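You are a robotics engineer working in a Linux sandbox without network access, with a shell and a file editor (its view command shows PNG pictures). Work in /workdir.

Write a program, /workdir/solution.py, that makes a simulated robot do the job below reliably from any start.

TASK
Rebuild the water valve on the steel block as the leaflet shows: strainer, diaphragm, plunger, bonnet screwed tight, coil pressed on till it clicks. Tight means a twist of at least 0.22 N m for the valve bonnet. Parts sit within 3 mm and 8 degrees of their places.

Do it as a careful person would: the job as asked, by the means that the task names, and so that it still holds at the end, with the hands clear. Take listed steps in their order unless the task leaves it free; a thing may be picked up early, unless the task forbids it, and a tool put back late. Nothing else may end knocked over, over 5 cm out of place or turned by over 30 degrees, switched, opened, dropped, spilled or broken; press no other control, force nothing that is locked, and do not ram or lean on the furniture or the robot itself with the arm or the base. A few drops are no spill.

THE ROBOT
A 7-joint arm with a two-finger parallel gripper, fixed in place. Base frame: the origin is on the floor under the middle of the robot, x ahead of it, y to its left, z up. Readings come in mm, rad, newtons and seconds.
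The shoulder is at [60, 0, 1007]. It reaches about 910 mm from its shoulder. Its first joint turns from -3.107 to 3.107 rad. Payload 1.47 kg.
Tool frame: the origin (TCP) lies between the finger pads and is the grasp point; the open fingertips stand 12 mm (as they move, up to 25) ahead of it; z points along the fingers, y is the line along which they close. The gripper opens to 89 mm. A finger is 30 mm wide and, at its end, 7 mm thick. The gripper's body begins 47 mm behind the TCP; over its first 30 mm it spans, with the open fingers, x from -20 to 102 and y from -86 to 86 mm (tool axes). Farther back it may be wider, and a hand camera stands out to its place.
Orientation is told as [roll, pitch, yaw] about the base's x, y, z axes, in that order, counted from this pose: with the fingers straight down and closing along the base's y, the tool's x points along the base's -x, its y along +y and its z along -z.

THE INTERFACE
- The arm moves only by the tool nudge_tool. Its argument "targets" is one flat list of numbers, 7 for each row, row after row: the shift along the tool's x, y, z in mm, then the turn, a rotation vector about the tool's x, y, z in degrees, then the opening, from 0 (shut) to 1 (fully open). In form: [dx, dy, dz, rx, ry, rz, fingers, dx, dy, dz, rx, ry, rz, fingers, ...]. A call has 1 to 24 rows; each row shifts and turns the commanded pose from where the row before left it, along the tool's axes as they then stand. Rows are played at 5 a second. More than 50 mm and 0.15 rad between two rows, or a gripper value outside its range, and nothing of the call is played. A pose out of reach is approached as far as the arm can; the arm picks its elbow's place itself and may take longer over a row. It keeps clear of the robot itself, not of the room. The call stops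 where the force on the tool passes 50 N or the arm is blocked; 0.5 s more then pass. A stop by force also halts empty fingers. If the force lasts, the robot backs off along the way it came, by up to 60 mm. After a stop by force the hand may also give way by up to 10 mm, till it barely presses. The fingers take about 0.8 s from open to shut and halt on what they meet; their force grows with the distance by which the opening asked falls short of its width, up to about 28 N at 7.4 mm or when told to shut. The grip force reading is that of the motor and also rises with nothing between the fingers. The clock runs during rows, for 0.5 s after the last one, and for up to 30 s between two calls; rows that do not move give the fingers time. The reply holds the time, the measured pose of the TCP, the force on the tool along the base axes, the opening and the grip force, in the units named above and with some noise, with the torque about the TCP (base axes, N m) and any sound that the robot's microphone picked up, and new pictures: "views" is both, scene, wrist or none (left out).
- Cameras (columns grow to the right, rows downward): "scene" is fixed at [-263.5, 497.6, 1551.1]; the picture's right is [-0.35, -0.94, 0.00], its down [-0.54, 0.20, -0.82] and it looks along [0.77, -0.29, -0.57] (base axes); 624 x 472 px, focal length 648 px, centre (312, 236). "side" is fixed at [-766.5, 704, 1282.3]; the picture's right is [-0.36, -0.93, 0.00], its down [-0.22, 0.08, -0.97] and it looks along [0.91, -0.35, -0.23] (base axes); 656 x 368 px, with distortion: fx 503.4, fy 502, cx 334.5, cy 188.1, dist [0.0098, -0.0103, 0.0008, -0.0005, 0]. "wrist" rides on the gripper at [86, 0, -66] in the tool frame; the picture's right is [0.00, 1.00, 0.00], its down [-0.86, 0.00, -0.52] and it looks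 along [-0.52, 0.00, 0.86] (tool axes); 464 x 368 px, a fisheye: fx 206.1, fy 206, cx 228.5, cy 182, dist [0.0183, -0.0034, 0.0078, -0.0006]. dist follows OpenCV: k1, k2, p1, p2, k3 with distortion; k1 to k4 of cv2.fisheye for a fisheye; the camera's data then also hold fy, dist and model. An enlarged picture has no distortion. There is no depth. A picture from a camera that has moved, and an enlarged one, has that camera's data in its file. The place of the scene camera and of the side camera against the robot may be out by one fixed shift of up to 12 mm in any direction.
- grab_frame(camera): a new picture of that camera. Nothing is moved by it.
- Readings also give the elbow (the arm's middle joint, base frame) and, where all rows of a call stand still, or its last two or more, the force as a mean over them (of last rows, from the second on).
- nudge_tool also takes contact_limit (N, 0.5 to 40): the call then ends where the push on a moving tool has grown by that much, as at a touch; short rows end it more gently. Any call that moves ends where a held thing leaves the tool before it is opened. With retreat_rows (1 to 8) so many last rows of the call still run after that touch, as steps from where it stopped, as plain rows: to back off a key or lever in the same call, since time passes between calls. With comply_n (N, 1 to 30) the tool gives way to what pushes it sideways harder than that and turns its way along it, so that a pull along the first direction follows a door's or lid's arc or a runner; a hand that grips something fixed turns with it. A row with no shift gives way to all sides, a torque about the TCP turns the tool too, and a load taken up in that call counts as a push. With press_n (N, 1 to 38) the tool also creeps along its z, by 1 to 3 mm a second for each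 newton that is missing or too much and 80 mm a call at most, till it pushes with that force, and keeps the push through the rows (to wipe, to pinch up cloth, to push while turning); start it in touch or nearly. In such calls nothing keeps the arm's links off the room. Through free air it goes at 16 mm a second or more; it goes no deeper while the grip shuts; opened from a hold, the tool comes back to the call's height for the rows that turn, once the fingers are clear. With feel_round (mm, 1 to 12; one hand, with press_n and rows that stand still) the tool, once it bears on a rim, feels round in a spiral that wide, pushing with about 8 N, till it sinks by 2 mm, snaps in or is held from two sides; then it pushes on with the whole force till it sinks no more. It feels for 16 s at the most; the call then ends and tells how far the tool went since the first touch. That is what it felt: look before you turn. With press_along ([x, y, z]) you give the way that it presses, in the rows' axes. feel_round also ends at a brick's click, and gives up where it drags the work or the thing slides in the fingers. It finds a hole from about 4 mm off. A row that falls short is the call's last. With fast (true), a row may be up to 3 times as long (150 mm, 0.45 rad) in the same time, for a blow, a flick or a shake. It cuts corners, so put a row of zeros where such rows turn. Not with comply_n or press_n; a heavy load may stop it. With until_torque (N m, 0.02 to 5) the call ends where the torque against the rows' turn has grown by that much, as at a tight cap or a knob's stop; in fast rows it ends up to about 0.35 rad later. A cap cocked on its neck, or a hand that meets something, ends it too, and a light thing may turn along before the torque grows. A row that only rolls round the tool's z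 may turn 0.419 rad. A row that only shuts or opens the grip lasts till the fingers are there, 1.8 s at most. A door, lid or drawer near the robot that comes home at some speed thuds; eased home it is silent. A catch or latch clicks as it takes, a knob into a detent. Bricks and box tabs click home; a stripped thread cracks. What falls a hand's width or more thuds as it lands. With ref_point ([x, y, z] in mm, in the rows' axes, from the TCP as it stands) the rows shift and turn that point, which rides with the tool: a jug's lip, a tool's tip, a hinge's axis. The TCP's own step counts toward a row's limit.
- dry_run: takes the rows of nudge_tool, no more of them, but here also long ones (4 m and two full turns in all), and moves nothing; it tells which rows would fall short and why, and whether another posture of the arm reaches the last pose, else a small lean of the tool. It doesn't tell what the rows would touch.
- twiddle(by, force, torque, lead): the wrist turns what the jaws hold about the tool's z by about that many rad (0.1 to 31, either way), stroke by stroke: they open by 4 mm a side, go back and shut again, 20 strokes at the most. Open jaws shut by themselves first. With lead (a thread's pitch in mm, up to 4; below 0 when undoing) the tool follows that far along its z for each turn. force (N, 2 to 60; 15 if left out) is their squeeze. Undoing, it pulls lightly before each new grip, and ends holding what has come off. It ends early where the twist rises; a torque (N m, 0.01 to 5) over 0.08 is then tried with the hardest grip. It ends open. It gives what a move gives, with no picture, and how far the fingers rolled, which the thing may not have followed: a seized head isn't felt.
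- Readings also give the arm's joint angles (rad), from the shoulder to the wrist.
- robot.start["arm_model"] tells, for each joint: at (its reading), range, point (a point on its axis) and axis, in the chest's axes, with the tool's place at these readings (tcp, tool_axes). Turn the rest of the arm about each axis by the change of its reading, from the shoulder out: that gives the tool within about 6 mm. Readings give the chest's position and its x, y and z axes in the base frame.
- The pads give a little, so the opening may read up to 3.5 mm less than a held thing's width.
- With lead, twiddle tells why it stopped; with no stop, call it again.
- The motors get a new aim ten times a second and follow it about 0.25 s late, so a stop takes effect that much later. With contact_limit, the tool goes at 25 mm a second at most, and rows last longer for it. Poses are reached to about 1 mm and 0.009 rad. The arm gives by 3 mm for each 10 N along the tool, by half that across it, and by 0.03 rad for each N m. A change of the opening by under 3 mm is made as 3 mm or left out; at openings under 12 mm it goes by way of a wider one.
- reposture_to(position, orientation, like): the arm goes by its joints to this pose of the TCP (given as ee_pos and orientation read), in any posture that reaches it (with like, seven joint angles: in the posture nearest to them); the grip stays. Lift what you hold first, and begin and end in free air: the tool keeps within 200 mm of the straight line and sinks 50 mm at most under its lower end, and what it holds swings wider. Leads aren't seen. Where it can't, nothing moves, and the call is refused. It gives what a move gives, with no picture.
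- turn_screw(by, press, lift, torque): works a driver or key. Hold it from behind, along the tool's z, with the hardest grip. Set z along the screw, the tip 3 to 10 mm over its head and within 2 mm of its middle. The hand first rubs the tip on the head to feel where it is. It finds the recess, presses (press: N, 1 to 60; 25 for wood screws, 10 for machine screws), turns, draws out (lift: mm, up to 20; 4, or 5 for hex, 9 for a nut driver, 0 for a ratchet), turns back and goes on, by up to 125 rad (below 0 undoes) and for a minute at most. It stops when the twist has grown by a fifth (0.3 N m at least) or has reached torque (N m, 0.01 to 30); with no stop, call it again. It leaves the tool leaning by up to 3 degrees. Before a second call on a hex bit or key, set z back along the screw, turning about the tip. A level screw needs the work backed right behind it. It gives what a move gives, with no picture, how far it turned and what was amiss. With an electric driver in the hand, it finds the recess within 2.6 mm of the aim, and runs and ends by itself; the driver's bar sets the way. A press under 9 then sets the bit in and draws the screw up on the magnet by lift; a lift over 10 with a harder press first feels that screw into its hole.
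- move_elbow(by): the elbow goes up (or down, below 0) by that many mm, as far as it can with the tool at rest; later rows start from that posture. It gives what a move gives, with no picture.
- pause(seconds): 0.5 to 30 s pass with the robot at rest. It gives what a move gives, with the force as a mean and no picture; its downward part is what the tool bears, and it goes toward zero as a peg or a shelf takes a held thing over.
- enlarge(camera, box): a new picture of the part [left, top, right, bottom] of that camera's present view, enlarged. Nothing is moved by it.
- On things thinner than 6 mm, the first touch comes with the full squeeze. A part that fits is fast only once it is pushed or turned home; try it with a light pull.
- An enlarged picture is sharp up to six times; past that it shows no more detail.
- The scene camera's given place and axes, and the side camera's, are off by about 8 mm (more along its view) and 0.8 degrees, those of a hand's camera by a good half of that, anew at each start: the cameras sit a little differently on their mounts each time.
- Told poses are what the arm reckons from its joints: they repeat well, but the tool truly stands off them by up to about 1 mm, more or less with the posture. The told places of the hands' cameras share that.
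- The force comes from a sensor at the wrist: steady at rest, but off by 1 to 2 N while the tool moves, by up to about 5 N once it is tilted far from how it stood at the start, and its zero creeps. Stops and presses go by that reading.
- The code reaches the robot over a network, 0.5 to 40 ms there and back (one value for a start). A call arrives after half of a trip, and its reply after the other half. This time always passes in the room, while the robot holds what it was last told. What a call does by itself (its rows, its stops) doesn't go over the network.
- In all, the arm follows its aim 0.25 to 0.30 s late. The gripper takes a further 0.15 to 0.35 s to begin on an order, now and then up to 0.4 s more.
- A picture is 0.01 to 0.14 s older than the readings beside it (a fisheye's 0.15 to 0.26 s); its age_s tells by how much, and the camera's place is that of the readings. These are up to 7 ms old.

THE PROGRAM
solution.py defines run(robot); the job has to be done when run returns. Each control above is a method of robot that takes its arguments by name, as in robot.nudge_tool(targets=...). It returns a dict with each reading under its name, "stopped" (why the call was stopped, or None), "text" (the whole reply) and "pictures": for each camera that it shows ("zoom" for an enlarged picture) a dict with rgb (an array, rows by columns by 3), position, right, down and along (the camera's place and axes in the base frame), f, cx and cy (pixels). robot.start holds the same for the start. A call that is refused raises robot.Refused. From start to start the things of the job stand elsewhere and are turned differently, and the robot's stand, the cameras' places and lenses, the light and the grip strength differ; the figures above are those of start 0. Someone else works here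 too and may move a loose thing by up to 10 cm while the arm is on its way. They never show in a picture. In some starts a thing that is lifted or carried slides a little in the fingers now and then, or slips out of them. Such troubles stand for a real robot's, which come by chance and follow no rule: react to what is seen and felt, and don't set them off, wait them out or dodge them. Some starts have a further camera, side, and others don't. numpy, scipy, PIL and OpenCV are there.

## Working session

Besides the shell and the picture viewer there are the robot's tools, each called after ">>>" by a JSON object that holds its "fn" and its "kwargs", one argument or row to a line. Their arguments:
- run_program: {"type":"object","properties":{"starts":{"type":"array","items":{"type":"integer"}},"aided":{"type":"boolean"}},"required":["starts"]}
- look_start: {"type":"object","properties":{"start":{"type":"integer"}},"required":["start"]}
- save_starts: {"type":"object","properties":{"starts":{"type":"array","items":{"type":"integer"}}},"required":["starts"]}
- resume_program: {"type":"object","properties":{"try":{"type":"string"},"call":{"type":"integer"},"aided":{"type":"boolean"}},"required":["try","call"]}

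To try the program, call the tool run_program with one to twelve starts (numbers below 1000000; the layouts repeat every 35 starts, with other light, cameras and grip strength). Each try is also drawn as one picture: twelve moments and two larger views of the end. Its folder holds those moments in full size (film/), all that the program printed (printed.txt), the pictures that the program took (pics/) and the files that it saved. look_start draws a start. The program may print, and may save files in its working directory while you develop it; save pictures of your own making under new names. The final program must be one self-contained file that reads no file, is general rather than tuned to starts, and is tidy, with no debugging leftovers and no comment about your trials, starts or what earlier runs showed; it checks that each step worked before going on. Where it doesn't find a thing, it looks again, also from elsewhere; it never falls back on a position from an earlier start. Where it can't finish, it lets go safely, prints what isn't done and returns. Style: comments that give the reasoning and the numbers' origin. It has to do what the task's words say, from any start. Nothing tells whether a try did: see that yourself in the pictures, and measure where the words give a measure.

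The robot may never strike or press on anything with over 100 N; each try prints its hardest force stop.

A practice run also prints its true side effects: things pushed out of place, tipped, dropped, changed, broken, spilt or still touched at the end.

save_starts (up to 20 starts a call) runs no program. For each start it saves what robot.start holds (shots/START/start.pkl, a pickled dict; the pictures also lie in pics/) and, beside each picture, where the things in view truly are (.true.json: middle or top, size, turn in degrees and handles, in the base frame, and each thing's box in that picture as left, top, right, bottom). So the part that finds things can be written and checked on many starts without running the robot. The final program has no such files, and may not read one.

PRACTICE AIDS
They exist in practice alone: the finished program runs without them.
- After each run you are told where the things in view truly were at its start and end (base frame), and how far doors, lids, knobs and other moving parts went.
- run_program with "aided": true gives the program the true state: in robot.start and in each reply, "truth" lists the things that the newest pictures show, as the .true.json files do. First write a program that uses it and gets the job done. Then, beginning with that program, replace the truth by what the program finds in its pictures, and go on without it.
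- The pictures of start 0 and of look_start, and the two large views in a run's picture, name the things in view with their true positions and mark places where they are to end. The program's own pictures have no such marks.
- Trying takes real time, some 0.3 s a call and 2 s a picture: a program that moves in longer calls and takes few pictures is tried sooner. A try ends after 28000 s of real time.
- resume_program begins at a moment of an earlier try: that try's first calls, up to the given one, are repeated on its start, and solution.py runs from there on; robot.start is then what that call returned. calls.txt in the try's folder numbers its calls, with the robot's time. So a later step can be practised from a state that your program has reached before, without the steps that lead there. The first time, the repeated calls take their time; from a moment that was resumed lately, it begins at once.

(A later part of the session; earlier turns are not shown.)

```bash
cd /workdir; cat src/5_*.py
```

```text
# ---------------------------------------------------------------- the bench

OVERVIEW = 335.0  # TCP over the table at which the fingertips clear a standing A3 leaflet
SURE = 0.55  # share of its edges that must show for a thing to count as found: chance gives up to a third
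SEEN = 0.42  # the share for a thing that is partly hidden, or whose shiny walls drown its edges


def asides(lean):
    """The ways in which a hand may lean: away from the robot, or 1 rad to either side of that."""
    return (0, 1, -1) if lean else (0,)


class Bench:
    """What stands where, how it is found, and how the hand gets about without touching it."""

    def __init__(self, robot):
        self.robot, self.arm = robot, Arm(robot)
        self.body, self.board, self.parts = valve_body(), parts_board(), valve_parts()
        self.table = self.leaflet = self.clutter = self.lost_at = None
        self.fitted, self.valve_lost = [], False  # the parts that sit in the valve; whether it has gone
        # The part in the fingers, and its pose in the tool's frame: now, and when it was gripped or last slid.
        self.held = self.in_hand = self.as_gripped = self.held_width = self.taken_from = None

    # Getting about

    def things(self, *but):
        everything = [self.body, self.board, self.leaflet, *self.parts]
        return [thing for thing in everything if thing and thing.pose is not None and thing not in but]

    def screens(self, *but):
        """The things that may hide another's edges, and whose places are known well enough to say where."""
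        return self.things(self.board, self.leaflet, *but)

    def distance(self, points, *but):
        """From each point to the nearest thing; what is held does not count."""
        gaps = [points[..., 2] - self.table] + [thing.distance(points) for thing in self.things(self.held, *but)]
        if self.clutter is not None:
            gaps.append(self.clutter.query(points, distance_upper_bound=150)[0] - 25)
        return np.min(gaps, axis=0)

    def clearance(self, poses, opening, *but, load=np.zeros((0, 3))):
        """The hand's least distance from everything at each pose, with a load given in the tool's frame."""
        skin = np.vstack([hand_skin(opening), load])
        return self.distance(np.array([carry(pose, skin) for pose in poses]), *but).min(1)

    def links_clear(self, skeleton):
        return self.distance(skeleton).min() > LINK_RADIUS

    def reachable(self, pose, planned=False):
        """Whether the arm can hold a pose, whichever way the wrist rolls there.

        By the time a planned pose is needed the elbow will have moved, so it must leave some to spare.
        """
        further = shift(*5 * planned * unit(pose[:3, 3] - self.arm.joints.shoulder))
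        solved = self.arm.joints.solve(self.arm.angles, further @ pose)
        if solved is None or not self.links_clear(solved[1]):
            return False
        return self.arm.joints.allowed(np.r_[solved[0][:6], wrap(solved[0][6])], 0.4 * planned)

    def drawn_in(self, pose):
        """The pose, brought nearer to the robot as far as it must be to be reached."""
        inward = unit((self.arm.joints.shoulder - pose[:3, 3]) * (1, 1, 0))
        for mm in range(0, 200, 15):
            if self.arm.joints.solve(self.arm.angles, shift(*inward * mm) @ pose):
                return shift(*inward * (mm + 10 * (mm > 0))) @ pose
        return pose

    def passable(self, poses):
        angles, joints = self.arm.angles, self.arm.joints
        free = False  # the arm may start close to a joint's end, but must not go back there
        for pose in poses:
            solved = joints.solve(angles, pose)
            if solved is None or not self.links_clear(solved[1]) or free and not joints.allowed(solved[0]):
                return False
            angles, free = solved[0], joints.allowed(solved[0])
        return free

    def load(self):
        return carry(self.in_hand, self.held.skin) if self.held else np.zeros((0, 3))

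    def headroom(self, pose):
        """How far the hand and its load are above the tallest of the things that may be pushed into their way."""
        tops = [self.table + part.height + BOARD_FLOOR for part in self.parts if part is not self.held]
        tops += [carry(part.pose, part.skin)[:, 2].max() for part in self.fitted]
        return carry(pose, np.vstack([hand_skin(self.arm.width), self.load()]))[:, 2].min() - max(tops)

    def route(self, goal, opening):
        """The legs of the lowest clear way to the goal (up, across, down), or None. Low, as a part may drop."""
        start, load = self.arm.aim, self.load()
        here, there = self.clearance([start, goal], opening, load=load)
        if there < 2 or not self.reachable(goal):
            return None
        margin, rooms = min(15, here - 1, there - 1), (self.headroom(start), self.headroom(goal))
        levels = [5, 20, max(*rooms, 35), 70, 130, OVERVIEW - 95]
        if norm((goal - start)[:2, 3]) < 20 and norm(rotvec(inv(start) @ goal)) < 0.4:
            levels.insert(0, min(rooms))  # a small correction needs no climb
        for level in levels:
            raised = [self.drawn_in(shift(z=level - room) @ pose) if level > room + 0.5 else pose
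                      for pose, room in zip((start, goal), rooms)]
            stops = [start, *raised, goal]
            for long_way in False, True:
                legs = [between(stops[i], stops[i + 1], long_way=long_way and i == 1) for i in range(3)]
                fine = [between(stops[i], stops[i + 1], 12, 0.1, long_way and i == 1) for i in range(3)]
                if self.passable(sum(legs, [])):
                    if self.clearance(sum(fine, []), opening, load=load).min() > margin:
                        return legs
                    break
        return None

    def travel(self, goal):
        """Goes to the goal. Returns False, unmoved, if there is no clear way."""
        arm, legs = self.arm, self.route(goal, self.arm.width)
        if legs is None:
            return False
        for leg in legs:
            step = inv(arm.aim) @ leg[-1]
            # Going down among things, it feels its way. A big turn would upset the force's reading.
            if self.headroom(leg[-1]) < min(30, self.headroom(arm.aim) - 1) and norm(rotvec(step)) < 0.4:
                if arm.feel(*leg, force=8, step=5):
                    raise Upset("the hand met something on its way down")
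                arm.move(leg[-1:])
            elif norm(step[:3, 3]) > 0.1 or norm(rotvec(step)) > 0.001:
                arm.move(leg)
        if self.headroom(goal) > 0 and not self.held:
            arm.raise_elbow()
        return True

    def viewpoint(self, point, distance, roll, lean=0.0, aside=0.0):
        """A tool pose that shows the point clear of the fingers.

        roll is about the last joint's angle. The tool leans so as to point away from the robot,
        which gains reach, or aside of that way.
        """
        outward = heading(point - self.arm.joints.shoulder)
        tilt = carry(turn(z=outward + aside), np.array([0, -lean, 0]))
        pose = tool_pose((0, 0, 0), outward - np.pi - roll, tilt)
        # The picture is free from 20 degrees behind the tool's z to the fingers at 40: aim at the middle.
        seen = CAMERA_AT + distance * np.array([-np.sin(10 * DEG), 0, np.cos(10 * DEG)])
        return self.drawn_in(shift(*point - carry(pose, seen)) @ pose)

    def visit(self, viewpoints):
        """Goes to the first of the poses that has a clear way to it and, being only for a look, room to spare."""
        return any(self.clearance([pose], self.arm.width)[0] > 15 and self.travel(pose) for pose in viewpoints)

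    def go_look(self, point, distance, roll, lean=0.0):
        """Returns False, unmoved, if there is no clear way to such a viewpoint."""
        return self.visit(self.viewpoint(point, distance, roll, lean, aside) for aside in asides(lean))

    def rolls(self):
        """Rolls of the wrist to look with: the present one first, then ever more different ones."""
        now = np.clip(self.arm.angles[6], -2.5, 2.5)
        return [now] + sorted(np.linspace(-2.4, 2.4, 5), key=lambda roll: abs(abs(roll - now) - 1.8))

    # Finding the board, the block and the leaflet

    def locate_board(self):
        """From the start's pictures, else from a sweep of the hand round the robot."""
        arm, pictures = self.arm, self.robot.start["pictures"]
        views = [View(pictures[name]) for name in ("wrist", "scene", "side") if name in pictures]
        shoulder = arm.joints.shoulder
        first = heading(arm.tool[:3, 3] - shoulder)
        height = max(arm.tool[2, 3], shoulder[2]) + 90
        for swing in 0, 0.5, 1.0, 0.4, -0.2, -0.7, -1.2, None:
            for view in views:
                self.board.pose = find_board(view)
                if self.board.pose is not None and norm(self.board.pose[:3, 3] - shoulder) < 1000:
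                    self.table = self.board.pose[2, 3]
                    return
            if swing is not None:
                arm.move(between(arm.aim, shift(z=height - arm.aim[2, 3]) @ arm.aim))
                place = np.r_[carry(turn(z=first + swing), np.array([420, 0, 0]))[:2] + shoulder[:2], height]
                roll = np.clip(arm.angles[6], -1.8, 1.8)
                arm.move(between(arm.aim, tool_pose(place, first + swing - np.pi - roll)))
                views = [arm.look(), View(self.robot.grab_frame(camera="scene")["pictures"]["scene"])]
        raise GiveUp("the parts board is nowhere to be seen")

    def overview(self, point):
        """Two stereo pairs, facing opposite ways, from high over the point."""
        arm, pairs = self.arm, []
        rise = self.table + OVERVIEW - arm.aim[2, 3]
        if rise > 0 and self.leaflet is None:
            arm.move(between(arm.aim, self.drawn_in(shift(z=rise) @ arm.aim)))
        for roll in sorted((-np.pi / 2, np.pi / 2), key=lambda r: abs(r - arm.angles[6])):
            pose = self.viewpoint(np.r_[point[:2], self.table], 400, roll)
            if self.travel(self.drawn_in(shift(z=self.table + OVERVIEW - pose[2, 3]) @ pose)):
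                first = arm.look()
                inward = unit((arm.joints.shoulder - arm.aim[:3, 3]) * (1, 1, 0))
                arm.move(between(arm.aim, shift(*35 * inward) @ arm.aim))
                pairs.append((first, arm.look()))
        return pairs

    def map_obstacles(self, pairs):
        """Whatever stands taller than the valve's own things is to be kept clear of."""
        points = np.vstack([np.zeros((0, 3))] + [stereo_points(*pair) for pair in pairs])
        points = points[(points[:, 2] > self.table + 20) & (points[:, 2] < self.table + OVERVIEW - 60)]
        for thing in self.body, self.board:
            if thing.pose is not None:
                aside = norm((points - thing.pose[:3, 3])[:, :2], axis=1)
                points = points[(thing.distance(points) > 25) & (aside > 90)]
        self.leaflet = leaning_sheet(points, self.table, self.board.pose[:3, 3])
        points = points[points[:, 2] > self.table + 75]
        if self.leaflet:
            points = points[self.leaflet.distance(points) > 15]
        if len(points):  # a lone point is a mismatch
            points = points[cKDTree(points).query_ball_point(points, 25, return_length=True) > 4]
        self.clutter = cKDTree(points) if len(points) else None

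    def lookouts(self, point):
        """Overviews from over the point, and then from further round it."""
        for offset in (0, 0), (0, 200), (150, 0), (0, -200), (-150, 0):
            yield self.overview(point[:2] + offset)

    def find_body(self, views):
        """Searches the table for the steel block and checks the best finds from above. Returns its pose or None."""
        stances, found = [turn(z=yaw) for yaw in circle(48)[:24]], []
        for view in views:
            cells = np.r_[view.eye[:2], self.table] + grid(490, 140)
            cells = cells[view.inside(view.project(cells), 20)]
            cells = cells[norm(cells - self.arm.joints.shoulder, axis=1) < 950]
            for _, guess in search(view, self.body, stances, cells, 70, 7)[:3]:
                for flip in 0, np.pi:  # the block alone looks the same both ways round
                    found.append(fit([view], self.body, guess @ turn(z=flip), [8, 8, 12, .01, .01, .08], 8))
        for guess, _ in sorted(found, key=lambda entry: -entry[1])[:4]:
            height = self.arm.tool[2, 3] + 66 - guess[2, 3]
            if self.go_look(guess[:3, 3], height, self.rolls()[0]):
                view = self.arm.zoom(guess[:3, 3], 130)
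                pose, share = max((self.refit_body(view, guess @ turn(z=flip)) for flip in (0, np.pi)),
                                  key=lambda entry: entry[1])
                if share > SURE:
                    return shift(*pose[:3, 3]) @ turn(z=heading(pose[:3, 0]))
        return None

    def refit_body(self, view, guess):
        """The body's pose in one view, from a guess that may be some 20 mm out."""
        stances = [pose_of((0, 0, dz), guess[:3, :3]) @ turn(z=yaw) for dz in (-12, 0, 12) for yaw in (-.04, 0, .04)]
        others = self.screens(self.body, *self.fitted)
        for _, guess in search(view, self.body, stances, [guess[:3, 3]], 27, 3, others):
            return fit([view], self.body, guess, [8, 8, 8, .012, .012, .05], 4, others)
        return guess, 0.0

    def calibrate(self):
        """Finds how the camera really sits on the hand: the block must be in one place from all sides.

        Rolling the wrist shows the camera's place across the tool, leaning it the place along it.
        """
        arm, body, matches = self.arm, self.body, []
        middle = carry(body.pose, np.array([-10, 0, 40]))
        side = np.sign(arm.angles[6]) or 1
        for roll, lean, distance in ((2.3, 0, 210), (1.5, 28, 170), (0.5, 0, 160), (-0.5, 28, 170),
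                                     (-1.4, 14, 200), (-2.3, 0, 165)):
            if self.go_look(middle, distance, side * roll, lean * DEG):
                view = arm.zoom(middle, 80)
                pose, share = self.refit_body(view, body.pose)
                if share < SEEN:
                    raise Upset("the valve is not where it was")
                matches.append(Match(view, body, pose, 1.5))
        if len(matches) < 4:
            raise Upset("there are too few clear views of the valve")

        def misses(values):
            return [match.misses(body.pose @ nudged(values[:6]), nudged(values[6:])) for match in matches]

        # The block lies flat on the table; the mount is good to some 8 mm and half a degree.
        doubt, values = np.array([20, 20, 20, 1e-4, 1e-4, .05, 8, 8, 8, .015, .015, .015]), np.zeros(12)
        for noise in 40, 10, 3, 2:
            values = adjust(lambda v: np.concatenate(misses(v)), doubt, values, noise)
        # The arm's own error leaves up to 1 mm between the views; twice that means that the block was moved.
        if any(np.percentile(np.abs(px), 75) > 2 * m.view.scale(middle) for px, m in zip(misses(values), matches)):
            raise Upset("the views of the valve do not agree")
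        body.pose = body.pose @ nudged(values[:6])
        arm.mend[:] = arm.mend @ nudged(values[6:])
        self.table = self.board.pose[2, 3] = body.pose[2, 3]

    def get_bearings(self):
        self.arm.set_opening(FULL_OPENING)
        self.arm.raise_elbow()
        if self.board.pose is None:
            self.locate_board()
        pairs, self.body.pose = [], None
        for fresh in self.lookouts(self.board.pose[:3, 3]):
            pairs += fresh
            for first, _ in fresh:  # seen from straight above, the board tells the table's height better
                pose = find_board(first)
                if pose is not None and norm(pose[:2, 3] - self.board.pose[:2, 3]) < 150:
                    self.board.pose, self.table = pose, pose[2, 3]
            self.map_obstacles(pairs)
            self.body.pose = self.find_body([first for first, _ in fresh])
            if self.body.pose is not None:
                self.calibrate()
                return self.map_obstacles(pairs)
        raise GiveUp("the valve on its steel block is nowhere to be seen")
```

```bash
cd /workdir; cat src/6_*.py
```

```text
# ---------------------------------------------------------------- finding the parts

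SEAT_DOUBT = [2, 2, 2, .06, .06, .1]  # how far a part that was put in may be off its seat, along and round x, y, z


def level_frame(pose):
    """The frame of a lying part: z along its axis, y level, x downward."""
    y = unit(np.cross(UP, pose[:3, 2]))
    return pose_of(pose[:3, 3], np.c_[np.cross(y, pose[:3, 2]), y, pose[:3, 2]])


def is_lying(pose):
    return abs(pose[2, 2]) < 0.8


class Finder(Bench):
    """Finds and measures the parts: loose, in the fingers, and in the valve."""

    def loose(self):
        return [part for part in self.parts if part not in self.fitted and part is not self.held]

    def ground(self, point):
        """The height of what lies under a point: the board's floor, the valve's foot, the block or the table."""
        for thing, slab in (self.board, 0), (self.body, 1), (self.body, 0):
            box, (x, y, _) = thing.solids[slab], carry(inv(thing.pose), point)
            if box.low[0] < x < box.high[0] and box.low[1] < y < box.high[1]:
                return self.table + box.high[2]
        return self.table

    def fit_resting(self, view, part, guess, reach):
        """Fits a part that keeps its stance and its height: that fixes its distance from one camera."""
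        others = self.screens(part, self.body)
        if is_lying(guess):
            return fit([view], part, guess, [.5, 3, 3, .15, .04, .3], reach, others, level_frame(guess))
        return fit([view], part, guess, [3, 3, .3, .015, .015, .1], reach, others)

    def turn_key(self, view, part, pose, others):
        """The pose turned about the part's axis to where its tab or terminal, faint as it is, shows best."""
        turned = [pose @ spin for spin in part.spins(2)]
        return max(turned, key=lambda guess: evidence(view, part.key, guess, others, miss=0.5))

    def close_up(self, part, pose):
        return self.arm.zoom(part.middle(pose), part.size + 16)

    def measure(self, part, guess, view=None):
        """A close look at a loose part within 8 mm of the guess. Returns its pose and share."""
        view, middle = view or self.close_up(part, guess), part.middle(guess)
        others = self.screens(part, self.body)
        yaws = (-.2, -.1, 0, .1, .2) if is_lying(guess) else (0,)
        stances = [turn(z=yaw) @ shift(*-middle) @ guess @ spin for yaw in yaws for spin in part.spins(20)]
        tries = [self.fit_resting(view, part, pose, 1.5)
                 for _, pose in [(0, guess)] + search(view, part, stances, [middle], 8, 1, others)]
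        pose, share = max(tries, key=lambda entry: entry[1])
        if part.repeat:
            tries = [self.fit_resting(view, part, self.turn_key(view, part, way, others), 1.0)
                     for way in part.ways_up(pose)]
            pose, share = max(tries, key=lambda entry: evidence(view, part, entry[0], others, miss=1))
        if share < SURE:  # a part that fell may be propped on something
            propped, better = fit([view], part, pose, [2, 2, 2, .15, .15, .15], 2.5, others, shift(*middle))
            pose, share = (propped, better) if better > SURE + 0.05 else (pose, share)
        return pose, share

    def check_stance(self, part, views, poses):
        """Height and lean were taken for granted in each view's pose. Two views together tell them."""
        middle = crossing([view.eye for view in views], [part.middle(pose) for pose in poses])
        guess = shift(*middle - part.middle(poses[-1])) @ poses[-1]
        others = self.screens(part, self.body)
        pose, share = fit(views, part, guess, [2, 2, 2, .1, .1, .1], 1.5, others, shift(*middle))
        # The two views are good to about 0.7 mm and 1.5 degrees; it takes three times that to count.
        rise, lean = part.middle(pose)[2] - part.middle(poses[-1])[2], norm(pose[:3, 2] - poses[-1][:3, 2])
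        if share > SEEN and (abs(rise) > 2.1 or lean > 4.5 * DEG):
            part.pose = pose
            raise Upset(f"the {part.name} does not rest as it seemed to")

    def cells_for(self, part, view, centre):
        """The squares of ground, 35 mm wide, on which the view may show the part."""
        cells = np.r_[centre[:2], self.table] + grid(175, 35)
        cells = cells[view.inside(view.project(cells)) & (norm(cells - self.arm.joints.shoulder, axis=1) < 900)]
        if part.colour:
            side = int(45 * view.scale(centre))
            amount = cv2.boxFilter(view.colour(part.colour).astype(np.float32), -1, (side, side))
            u, v = np.clip(view.project(cells + 15 * UP), 0, view.size - 1).astype(int).T
            cells = cells[amount[v, u] > 0.005]
        return [np.r_[cell[:2], height] for cell in cells
                for height in {self.ground(cell + corner) for corner in grid(35, 35)}]

    def leads(self, part, tip, view, cells, wide):
        """Where a view may show the part in one stance, each as (worth, pose)."""
        others, wood = self.screens(part), wide.colour("wood")
        step = 2.5 if part.size < 25 else 3.5
        for score, pose in search(view, part, part.stances(tip), cells, 17.5, step, others)[:12]:
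            skin = carry(pose, part.skin)
            grounded = abs(skin[:, 2].min() - self.ground(part.middle(pose))) < 2
            u, v = np.clip(wide.project(skin), 0, wide.size - 1).astype(int).T
            wooden = wood[v, u].mean() > 0.6  # the board's empty socket has rings like the plunger's
            if grounded and not wooden and all(other.distance(skin).min() > -3 for other in others):
                pose, share = self.fit_resting(view, part, pose, 2.5)
                yield score + share - part.doubt_at(pose), pose

    def hunt(self, part, wide, centre, tiled=False):
        """Searches a wide view for a part in every stance, and checks the best leads close up.

        Tiled, it searches up to nine enlarged pieces of that view, which is slower but shows three times as much.
        """
        cells = np.reshape(self.cells_for(part, wide, centre), (-1, 3))
        tiles = np.round((cells - centre)[:, :2] / 140) * tiled
        groups = [cells[(tiles == tile).all(1)] for tile in np.unique(tiles, axis=0)]
        views = [self.arm.zoom(group.mean(0), 70 + part.size) if tiled else wide for group in groups]
        best, most = None, SEEN
        for tip in (0, *part.tips):
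            leads = [lead for view, group in zip(views, groups) for lead in self.leads(part, tip, view, group, wide)]
            checked = []
            for worth, pose in sorted(leads, key=lambda entry: -entry[0]):
                if worth > 0.6 and len(checked) < 3 and all(norm(pose[:3, 3] - place) > 6 for place in checked):
                    checked.append(pose[:3, 3])
                    pose, share = self.measure(part, pose)
                    if share - part.doubt_at(pose) > most:
                        best, most = pose, share - part.doubt_at(pose)
                    if most > 0.65:  # no chance match of edges is that good
                        return best
        return best

    def review(self, view, centre):
        """Checks every loose part that is in plain view, and hunts for the missing ones."""
        for part in self.loose():
            if part.pose is not None and view.inside(view.project(part.middle()), 20):
                shown = view.traced(part, part.pose, self.screens(part))[0]
                if len(shown) > 0.6 * len(part.outline(part.pose, view.eye)):
                    pose, share = self.fit_resting(view, part, part.pose, 1.5)
                    if share < SURE:
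                        pose, share = self.measure(part, part.pose)
                    part.pose = pose if share > SEEN else None
        # The plunger's rings would match the bigger parts too, so those are ruled out first.
        for part in sorted(self.loose(), key=lambda part: (not part.colour, -part.size)):
            if part.pose is None:
                part.pose = self.hunt(part, view, centre)

    def track_board(self, view):
        """The outline gives its place, the socket which way round it lies. If that is hidden, as it was."""
        def worth(pose):
            share = fit([view], self.board, pose, [3, 3, .1, 0, 0, 0], 3, self.screens())[1]
            return share + 0.1 * pose[:3, 0] @ self.board.pose[:3, 0]

        board = find_board(view, self.table)
        if board is not None:
            self.board.pose = max(board, board @ turn(z=np.pi), key=worth)

    def survey(self, part):
        """Looks from more and more places till the part is found."""
        board, body = self.board.pose[:3, 3], self.body.pose[:3, 3]
        last = board if part.pose is None and self.lost_at is None else self.lost_at
        last = np.r_[(part.middle() if part.pose is not None else last)[:2], self.table]
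        first = board if norm(last - board) < 130 else last
        wider = [(board + body) / 2 + carry(turn(z=angle), np.array([240, 0, 0])) for angle in circle(6)]
        for count, centre in enumerate([first, first, board, body, (board + body) / 2, *wider]):
            if any(self.go_look(centre, 280, roll) for roll in self.rolls()[count % 2:]):
                view = self.arm.zoom(centre, 185)
                self.track_board(view)
                self.review(view, centre)
                if part.pose is None:
                    part.pose = self.hunt(part, view, centre, tiled=True)
            if part.pose is not None and (count or all(other.pose is not None for other in self.loose())):
                return
        raise Upset(f"the {part.name} is nowhere to be seen")

    def track_body(self, radius=80):
        """Measures the valve afresh in this posture of the arm, whose own small errors then cancel."""
        view, others = self.arm.zoom(self.body.pose[:3, 3] + 30 * UP, radius), self.screens(self.body)
        pose, share = fit([view], self.body, self.body.pose, [1.5, 1.5, .3, 0, 0, .01], 2.5, others)
        if share < SURE:
            moved, better = self.refit_body(view, self.body.pose)
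            if better > share + 0.1:
                # Sliding it along the line of sight onto the table takes out what one view cannot tell.
                ray = moved[:3, 3] - view.eye
                moved = shift(*ray * (self.table - moved[2, 3]) / ray[2]) @ moved
                pose, share = fit([view], self.body, moved, [1.5, 1.5, .3, .005, .005, .01], 2.5, others)
        if share < SEEN:
            self.valve_lost = True
            raise Upset("the valve is not where it was")
        self.move_body(pose)

    def refind_body(self):
        for fresh in self.lookouts(self.body.pose[:3, 3]):
            pose = self.find_body([first for first, _ in fresh])
            if pose is not None:
                self.valve_lost = False
                self.move_body(pose)
                return self.track_body(130)
        raise GiveUp("the valve on its steel block is nowhere to be seen")

    def move_body(self, pose):
        """The block stays flat on the table, and what is fitted goes with it."""
        pose = shift(*pose[:2, 3], self.table) @ turn(z=heading(pose[:3, 0]))
        for part in self.fitted:
            part.pose = pose @ inv(self.body.pose) @ part.pose
        self.body.pose = pose

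    def holding(self):
        """Whether the grip is still the one that was taken; a soft part creeps by a few tenths."""
        return not self.arm.dropped and abs(self.arm.width - self.held_width) < 2

    def see_in_hand(self):
        """Measures how the held part sits between the pads.

        One camera tells little along its line of sight. So the part is taken to be as it was gripped,
        unless its picture has clearly changed as it would by sliding down the pads and swinging about y.
        """
        arm, part = self.arm, self.held
        guess = arm.tool @ self.as_gripped
        view = self.close_up(part, guess)
        across = unit(np.cross(arm.tool[:3, 1], -UP))
        down = np.cross(across, arm.tool[:3, 1])
        pads = pose_of(carry(arm.tool, (fingertip(arm.width) - 8) * UP), np.c_[across, arm.tool[:3, 1], down])
        others, spin = self.screens(part, self.body), 0.05 if part.repeat > np.pi else 0.01
        pose, share = fit([view], part, guess, [.6, 1, .3, .008, .012, spin], 1.5, others, pads)
        plane = np.array([0.15 * across, down, pads[:3, 1]])  # 2 mm up to 18 mm down, and 1.5 mm across
        for swings, doubt in ([0], .012), (range(-28, 29, 4), .05):  # the simpler change first
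            stances = [turn(*pads[:3, 1] * swing * DEG) @ shift(*-pads[:3, 3]) @ guess for swing in swings]
            for _, slid in search(view, part, stances, [pads[:3, 3] + 8 * down], 10.5, 1, others, plane):
                slid, better = fit([view], part, slid, [.4, 1, 2, .008, doubt, spin], 1.5, others, pads)
                change = view.project(carry(slid, part.skin)) - view.project(carry(pose, part.skin))
                if better > share + 0.08 and norm(change, axis=1).mean() > view.scale(pads[:3, 3]):
                    pose, share, self.as_gripped = slid, better, inv(arm.tool) @ slid
        if share < 0.3 or not self.holding():
            raise Upset(f"the {part.name} is not as it was in the fingers")
        part.pose, self.in_hand = pose, inv(arm.tool) @ pose

    def fit_seated(self, views, part, home):
        """The pose and share of a part that is at home, or up to 8 mm above it, or turned, or upside down."""
        others = self.screens(part)
        tries = [fit(views, part, shift(z=rise) @ home, SEAT_DOUBT, 2.5, others) for rise in (0, 3, 7)]
        pose, share = max(tries, key=lambda entry: entry[1])
        if part.repeat:
            # It was the right way up when it was taken, so the other way must fit clearly better to count.
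            for way, lead in zip(part.ways_up(pose), (0, 0.08)):
                turned, better = fit(views, part, self.turn_key(views[0], part, way, others), SEAT_DOUBT, 2.5, others)
                pose, share = (turned, better) if better > share + lead else (pose, share)
        return pose, share

    def seated(self, part, seat, turn_limit):
        """Whether the part is at this pose in the body's frame, judged from two sides.

        If it is found near there, its pose is kept either way.
        """
        arm, views = self.arm, []
        part.pose = self.body.pose @ seat
        middle = part.middle()
        # One view from above and a slanting one. It takes some 28 degrees between them to tell the height.
        for distance, lean in (170, 0), (150, 30 * DEG):
            poses = [self.viewpoint(middle, distance, roll, lean, aside)
                     for roll, aside in product(self.rolls(), asides(lean))]
            for view in views:
                poses.sort(key=lambda pose: max(unit(carry(pose, CAMERA_AT) - middle) @ unit(view.eye - middle),
                                                np.cos(28 * DEG)))
            if not self.visit(poses):
                raise Upset(f"there is no clear view of the {part.name}")
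            before = self.body.pose
            self.track_body(95)
            for view in views:  # the earlier view keeps its place against the valve
                view.told = self.body.pose @ inv(before) @ view.told
            views.append(arm.zoom(part.middle(self.body.pose @ seat), part.size + 12))
        home = self.body.pose @ seat
        pose, share = self.fit_seated(views, part, home)
        part.pose, self.lost_at = pose if share > SEEN else None, home[:3, 3]
        off = inv(home) @ pose
        x, y, z = part.middle(off) - part.middle(np.eye(4))
        turned = part.repeat and abs(wrap(heading(off[:3, 0]), part.repeat)) > turn_limit
        # Two thirds of the task's 3 mm and 8 degrees; the rest is left for the error of measuring.
        return share > SEEN and np.hypot(x, y) < 2 and -3 < z < 2 and tilt_of(off) < 5.3 * DEG and not turned
```

```bash
cd /workdir; cat src/7_*.py
```

```text
# ---------------------------------------------------------------- handling

LEANS = np.array([0, 9, -9, 16, -16, 24, -24]) * DEG  # of the hand against a part's axis, to gain reach
STEEPEST = 62 * DEG  # a hand tilted further over the table would touch it with the box on its back
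HOVER = 7.0  # between a carried part and what it is to meet


def top_grip(part, spin, lean):
    """The tool's pose in the part's frame. Leaning lowers one end of the pads, so they hold higher up."""
    width, height, ahead = part.grip
    axes = turn(z=spin) @ pose_of((0, 0, 0), FINGERS_DOWN) @ turn(y=lean)
    return shift(z=height + 12 * np.tan(abs(lean))) @ axes @ shift(-ahead, 0, -fingertip(width))


def stand_off(part, in_hand):
    """How far the hand draws back from a grip to have the part 12 mm past its fingertips, in full view."""
    return fingertip(0) + 12 - carry(in_hand, part.skin)[:, 2].min()


def last_stretch(pose):
    """Poses along the last 30 mm of the way into a grip."""
    return [pose @ shift(z=-back) for back in (0, 15, 30)]


def tip_edges(opening):
    """Points on the two pads' ends, counted from the fingertips' middle."""
    return np.array([(x, side * (opening / 2 + y), 0) for x in (-15, -5, 5, 15) for side in (-1, 1) for y in (0, 7)])


def on_pads(points):
    """How far each point lies inside the pads' edges. The points are counted from the fingertips' middle."""
    return np.minimum(PAD_HALF - np.abs(points[:, 0]), -points[:, 2])


def square_hold(points):
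    """How the pads would meet these points: how far inside their edges, about which y, and how far apart.

    The first is 0 unless they touch at places that face each other within 14 degrees, well inside their friction.
    """
    points = points[on_pads(points) > -1]
    if len(points) < 8:
        return 0, 0, 0
    y = points[:, 1]
    left, right = points[y < y.min() + 0.4], points[y > y.max() - 0.4]
    facing = norm((left.mean(0) - right.mean(0))[::2]) < 0.25 * np.ptp(y) and np.ptp(y) > 3.5
    return facing * min(on_pads(left).max(), on_pads(right).max()), midway(y), np.ptp(y)


def stands(part):
    return tilt_of(part.pose) < 35 * DEG


def grip_spins(part):
    """The tab is held by its flats, the coil clear of its terminal, a round part any way."""
    if part.repeat == np.pi:
        return circle(2)
    if part.repeat:
        return np.array([-90, -70, -110, 90, 70, 110]) * DEG
    return circle(18)


class Hands(Finder):
    """Takes parts up and puts them down."""

    def approach(self, part, pose):
        """Goes to the stand-off of a grip, looking on the way. Returns the part's pose as seen from there."""
        arm, near, known = self.arm, self.standing_off(part, pose), [(other, other.pose) for other in self.loose()]
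        middle, views, poses = part.middle(), [], []
        # Things may have been moved meanwhile. So the first look is from high up, the camera over the part.
        for stop in near @ shift(-70, 0, -50), near:
            if not self.travel(stop):
                if stop is near:
                    raise Upset(f"there is no clear way to the {part.name}")
                continue
            views.append(self.close_up(part, part.pose))
            found, share = self.measure(part, part.pose, views[-1])
            poses.append(found)
            if share < SEEN - 0.07:
                part.mirages.append(middle)
                self.lost_at, part.pose = middle, None
                raise Upset(f"the {part.name} is not where it was")
            if stop is not near:
                self.review(arm.zoom(middle, 120), middle)
                for other, before in known:  # one that was not found again is at least kept clear of
                    other.pose = before if other.pose is None or other is part else other.pose
        if len(views) == 2:
            self.check_stance(part, views, poses)
        return poses[-1]

    def take(self, part, pose, width, opening):
        """Grips the part with the tool at this pose, corrected by a last look from just above."""
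        arm = self.arm
        arm.set_opening(opening)
        found = self.approach(part, pose)
        # The fingers follow the part's axis, and its turn about it only where they hold it by its key.
        change = wrap(heading(found[:3, 2]) - heading(part.pose[:3, 2])) if is_lying(found) else 0.0
        if part.repeat and not is_lying(found):
            change = wrap(heading(found[:3, 0]) - heading(part.pose[:3, 0]), part.repeat)
        pose = shift(*part.middle(found)[:2]) @ turn(z=change) @ shift(*-part.middle()[:2]) @ pose
        part.pose = found
        if abs(change) > 20 * DEG or self.clearance(last_stretch(pose), opening, part).min() < 0.3:
            raise Upset(f"the {part.name} or its neighbour has moved")
        above = pose @ shift(z=-0.8 * norm(pose[:3, 3] - arm.aim[:3, 3]))
        if arm.feel(arm.corrected(above), arm.corrected(pose), force=5, step=3):
            if norm(arm.tool[:3, 3] - pose[:3, 3]) > 2.5:
                raise Upset(f"the fingers met something beside the {part.name}")
            arm.move([shift(z=1) @ arm.aim])  # that was the ground, a little higher than it looked
        self.shut_on(part, width)
        in_hand = inv(arm.tool) @ found
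        # The pads have squared it up and centred it.
        axis, middle = in_hand[:3, 2], part.middle(in_hand)
        squaring = turn(*np.cross(axis, (0, -axis[1], 0)) * (abs(axis[1]) < 0.3))
        in_hand = shift(*middle) @ squaring @ shift(*-middle) @ in_hand
        points = carry(shift(z=-fingertip(width)) @ in_hand, part.skin)
        in_hand = shift(y=-midway(points[on_pads(points) > -2, 1])) @ in_hand
        if part.soft:  # it flattens along the tool's y, so its own y is taken to lie that way
            in_hand = in_hand @ turn(z=heading(in_hand[1, :2]) - np.pi / 2)
            part.squeeze = arm.width / width
        self.held, self.in_hand, self.as_gripped = part, in_hand, in_hand
        self.held_width, self.taken_from, arm.dropped = arm.width, part.middle(), False
        self.lift()

    def shut_on(self, part, width):
        """The full grip: in a lighter one, a part that touches a rim swings round unfelt."""
        self.arm.set_opening(0)
        # The pads' give hides up to 3.5 mm of the width. A coil caught by its terminal may roll on to its wall.
        least = 0.35 * width if part.soft else min(width, part.grip[0]) - 4.5
        if not max(least, EMPTY) < self.arm.width < width + 2:
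            raise Upset(f"the fingers did not get the {part.name}")

    def opening_for(self, part, pose, width):
        """Up to 9 mm of room a side, less where a neighbour is nearer than that."""
        way = last_stretch(pose)
        return max((width + 2 * room for room in (9, 6, 4)),
                   key=lambda opening: min(self.clearance(way, opening, part).min(), (opening - width) / 2 + 3))

    def standing_off(self, part, pose):
        return pose @ shift(z=-stand_off(part, inv(pose) @ part.pose))

    def lift(self):
        """Straight up till the held part is clear of the ground, or of the valve if it was in it."""
        arm, part = self.arm, self.held
        base = carry(arm.tool @ self.in_hand, part.skin)[:, 2].min()
        in_valve = norm((part.middle(arm.tool @ self.in_hand) - (self.body.pose @ part.seat)[:3, 3])[:2]) < 25
        rise = self.table + part.mouth + HOVER - base if in_valve else self.table + BOARD_RIM + 12 - base
        if rise > 0:
            arm.move(between(arm.aim, shift(z=rise) @ arm.aim, 8))

    def let_go(self, room=6.0):
        """Opens the fingers by so much a side and draws them back past the part."""
        arm, part = self.arm, self.held
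        part.pose, width = arm.tool @ self.in_hand, arm.width / part.squeeze
        self.held, part.squeeze = None, 1.0
        arm.set_opening(width + 2 * room + 1)
        arm.back_off(stand_off(part, self.in_hand))

    def let_go_by_feel(self):
        """For a hold that is not known: straight down on to whatever lies below."""
        arm, part = self.arm, self.held
        if arm.width > EMPTY:
            arm.feel(shift(z=self.table + 20 - arm.aim[2, 3]) @ arm.aim, force=4)
        self.held, self.lost_at, part.pose, part.squeeze = None, arm.tool[:3, 3], None, 1.0

    def placings(self, part, in_hand, planned=False):
        """The spins of the part at its seat for which the hand is in reach and clear, least roll first."""
        home, rise = self.body.pose @ part.seat, shift(z=part.mouth + HOVER - part.seat[2, 3])
        spins = np.arange(0, 2 * np.pi - 0.01, part.repeat or 20 * DEG)
        poses = [(spin, home @ turn(z=spin) @ inv(in_hand)) for spin in spins]
        for spin, pose in sorted(poses, key=lambda entry: norm(rotvec(inv(self.arm.aim) @ entry[1]))):
            gaps = self.clearance([pose, rise @ pose], part.grip[0] + 13, part)
            stops = rise @ pose, pose, pose @ shift(z=-min(stand_off(part, in_hand), 30))
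            if gaps[0] > 0.5 and gaps[1] > 5 and all(self.reachable(stop, planned) for stop in stops):
                yield spin

    def usable(self, part, grips, planned=False):
        """Those of the grips, each a (tool pose, width), that are clear and in reach."""
        for pose, width in grips:
            if self.clearance(last_stretch(pose), width + 8, part).min() > 0.8 and self.reachable(pose, planned):
                yield pose, width

    def grab(self, part, grips):
        """Takes the part by the first of the grips that the hand can get to. Returns whether there was one."""
        for pose, width in self.usable(part, grips):
            opening = self.opening_for(part, pose, width)
            if self.route(self.standing_off(part, pose), opening):
                self.take(part, pose, width, opening)
                return True
        return False

    def top_grips(self, part):
        """The grips of an upright part: the roomiest, least leaning and nearest first."""
        width, options = part.grip[0], []
        upright = shift(*part.pose[:3, 3]) @ turn(z=heading(part.pose[:3, 0]))
        upright = part.pose if tilt_of(part.pose) > 4 * DEG else upright
        for lean, (rank, spin) in product(LEANS, enumerate(grip_spins(part))):
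            pose = upright @ top_grip(part, spin, lean)
            gap = self.clearance(last_stretch(pose), width + 10, part).min()
            detour = 0.5 * rank if part.repeat else 0.3 * norm(rotvec(inv(self.arm.aim) @ pose))
            if gap > 1:
                options.append((min(gap, 8) - abs(lean) / DEG / 3 - detour, pose))
        return [(pose, width) for _, pose in sorted(options, key=lambda entry: -entry[0])]

    def fitting_grips(self, part):
        """The grips from above with which the part can also be brought into its seat."""
        for pose, width in self.top_grips(part):
            if self.reachable(pose) and any(True for _ in self.placings(part, inv(pose) @ part.pose, planned=True)):
                yield pose, width

    def side_grips(self, part):
        """The grips from which a toppled part can be set upright, or an upside-down one on its side.

        The fingers close across the axis, and lean over the part's top end: what they lean now,
        they need not tilt later. The camera is on that side, so that tilting takes it up, not down.
        """
        tip, ground = tilt_of(part.pose), self.ground(part.middle())
        bearings, goal = ([heading(part.pose[:3, 2])], 0) if is_lying(part.pose) else (circle(8), part.tips[0] * DEG)
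        skin, options = carry(part.pose, part.skin), []
        for (narrowest, low, high), bearing, lean in product(part.waists, bearings, np.arange(0, 45, 5) * DEG):
            left = max(0, tip - lean - STEEPEST)  # the lean with which it would be set down
            if left > goal + part.rights:
                continue
            waist = carry(part.pose, np.linspace(low, high, 20)[:, None] * UP)
            axes = turn(z=bearing) @ turn(y=lean) @ turn(z=np.pi) @ pose_of((0, 0, 0), FINGERS_DOWN)
            # A terminal that sticks out to the side is gripped too.
            across = (skin - waist[0])[(low <= part.skin[:, 2]) & (part.skin[:, 2] <= high)] @ axes[:3, 1]
            width = np.ptp(across)
            fingers = np.vstack([box.surface(3.0) for box in finger_boxes(width + 3)[::5]])
            upright = turn(z=bearing) @ turn(y=left - tip) @ turn(z=-bearing)
            base = carry(upright, skin)[:, 2].min()
            # It is better to let go of a part that is near its rest, sits low and is held by its round wall.
            drawback = abs(left - goal) / DEG / 3 + (carry(upright, part.middle())[2] - base + width - narrowest) / 2
            for along in range(-24, 25, 2):
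                pose = shift(*waist.mean(0)) @ axes @ shift(along, midway(across), 10 - fingertip(width))
                pose = pose @ shift(z=min(0, carry(pose, fingers)[:, 2].min() - ground - 1.5) / np.cos(lean))
                x, _, z = carry(inv(pose), waist).T
                held = np.mean((np.abs(x) < PAD_HALF - 1) & (z < fingertip(width) - 1.5)) * (high - low)
                spare = carry(upright @ pose, fingers)[:, 2].min() - base
                if held > 2.5 and spare > 1.5 and part.distance(carry(pose, fingers)).min() > 1:
                    options.append((min(held, 16) + min(spare, 4) - drawback, pose, width))
        return [(pose, width) for _, pose, width in sorted(options, key=lambda entry: -entry[0])]

    def any_grips(self, part):
        """Grips that are only good for moving a part: all in which the pads meet it squarely, the best first."""
        skin = carry(part.pose, np.vstack([solid.surface(1.5) for solid in part.solids]))
        spins = heading(part.pose[:3, 2]) + circle(4) if is_lying(part.pose) else heading(part.pose[:3, 0]) + circle(8)
        tilts = [(0, lean) for lean in (0, 12, -12, 24, -24, 40, -40)] + [(10, 0), (-10, 0)]
        reach, options = part.size // 4 * 4, []
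        for spin, tilt in product(spins, tilts):
            frame = tool_pose(part.middle(), spin) @ turn(*np.radians(tilt))
            points = carry(inv(frame), skin)
            for along, depth in product(np.arange(-reach - 8, reach + 9, 4), np.arange(-reach, reach, 2)):
                bite, centre, width = square_hold(points - (along, 0, depth))
                if bite > 2:
                    tips = frame @ shift(along, centre, depth)
                    gap = self.distance(carry(tips, tip_edges(width + 8)), part).min()
                    # Room counts as much as a firm hold; then come an upright hand, a central hold and a narrow one.
                    worth = min(bite, 6) + min(gap, 4) - np.abs(tilt) @ (0.4, 0.1) - abs(along) / 8 - width / 15
                    if gap > 0.8:
                        options.append((worth, tips @ shift(z=-fingertip(width)), width))
        for _, pose, width in sorted(options, key=lambda entry: -entry[0]):
            if part.distance(carry(pose, hand_skin(width + 4))).min() > 1:
                yield pose, width

    def fetch(self, part):
        """Ends with the part in the fingers, ready for its seat. It is stood up and given room as needed."""
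        for _ in range(5):
            if stands(part):
                if self.grab(part, self.fitting_grips(part)):
                    return
                self.make_room(part)
            elif self.grab(part, self.side_grips(part)):
                self.see_in_hand()
                self.put_down(self.upright_holds(), self.free_spots(self.taken_from))
            else:
                self.make_room(part)
            self.survey(part)
        raise Upset(f"the {part.name} does not come to stand where it can be taken")

    def make_room(self, part):
        """Moves a cramped part to an open place as it is, or else a neighbour that hems it in."""
        gaps = {other: norm(other.middle() - part.middle()) for other in self.loose() if other.pose is not None}
        for other in sorted(gaps, key=gaps.get):
            if gaps[other] < 90 and self.grab(other, self.any_grips(other)):
                self.see_in_hand()
                return self.put_down([pose_of((0, 0, 0), self.arm.aim[:3, :3])], self.free_spots())
        raise Upset(f"there is no room to take the {part.name}")

    def free_spots(self, first=None):
        """The most open places on the board, after the one given unless that is at the valve."""
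        spots = [first] if first is not None and self.body.distance(first) > 15 else []
        floor = grid(70, 10)
        floor = carry(self.board.pose, floor[np.abs(floor[:, 1]) < 40] + (BOARD_FLOOR + 10) * UP)
        room = [thing.distance(floor) for thing in self.things(self.held, self.board)]
        room = np.min(room + [self.board.solids[-1].distance(carry(inv(self.board.pose), floor))], axis=0)
        for spot in floor[np.argsort(-np.minimum(room, 45) + 0.1 * norm(floor - floor.mean(0), axis=1))]:
            if len(spots) < 8 and all(norm((spot - other)[:2]) > 25 for other in spots):
                spots.append(spot)
        return spots

    def upright_holds(self):
        """Attitudes of the hand that hold the part as upright as it can tilt, and then less so."""
        # The tilt that would right it. The other way, the camera allows 30 degrees only.
        slant = max(wrap(np.arctan2(self.in_hand[0, 2], -self.in_hand[2, 2]) - 1) + 1, -30 * DEG)
        limits = STEEPEST, STEEPEST - 5 * DEG, STEEPEST - 12 * DEG, 0
        return [pose_of((0, 0, 0), FINGERS_DOWN) @ turn(y=np.clip(slant, -most, most)) for most in limits]

    def settled(self, part, pose):
        """How the part comes to rest if it is let go at this pose on the ground."""
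        if tilt_of(pose) > 2 * part.rights:
            return pose
        middle, rocking = part.middle(pose), turn(*unit(np.cross(pose[:3, 2], UP)) * tilt_of(pose))
        return shift(*middle[:2], self.ground(middle)) @ part.resting(rocking @ pose)

    def handy(self, pose):
        """Whether the held part, let go with the tool at this pose, could be taken on towards its seat."""
        part = self.held
        part.pose = self.settled(part, pose @ self.in_hand)
        grips = self.fitting_grips(part) if stands(part) else self.side_grips(part)
        return any(self.usable(part, grips, planned=True))

    def set_downs(self, attitude, spots):
        """The tool poses that set the held part on the ground with room to let go: roomy and near ones first."""
        arm, part, options = self.arm, self.held, []
        opening = arm.width / part.squeeze + 13
        for (rank, spot), yaw in product(enumerate(spots), circle(12)):
            resting = shift(*spot[:2], self.ground(spot)) @ part.resting(turn(z=yaw) @ attitude @ self.in_hand)
            way = [resting @ inv(self.in_hand) @ shift(z=-back) for back in (0, 30, 60)]
            swept = np.vstack([carry(resting, part.skin)] + [carry(pose, hand_skin(opening)) for pose in way])
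            if self.distance(swept + 10 * UP).min() > 6 and self.clearance(way[:1], opening)[0] > 0.8:
                if all(self.reachable(pose) for pose in way[::2]):
                    room = min([25] + [other.distance(swept).min() for other in self.screens(part)])
                    options.append((norm(rotvec(inv(arm.aim) @ way[0])) + 0.3 * rank - room / 6, way[0]))
        return [pose for _, pose in sorted(options, key=lambda entry: entry[0])]

    def put_down(self, attitudes, spots):
        """Sets the held part down and lets go, with the first attitude that has room, turned any way."""
        arm, part = self.arm, self.held
        for attitude in attitudes:
            poses = self.set_downs(attitude, spots)
            for pose in chain(filter(self.handy, poses[:40]), poses):
                if self.travel(shift(z=20) @ pose):
                    arm.feel(*[arm.corrected(shift(z=z) @ pose) for z in (6, -4)], force=3, step=1.5)
                    self.let_go()
                    self.lost_at, part.pose = part.middle(), self.settled(part, part.pose)
                    return
        raise Upset(f"there is no room to put the {part.name} down")
```

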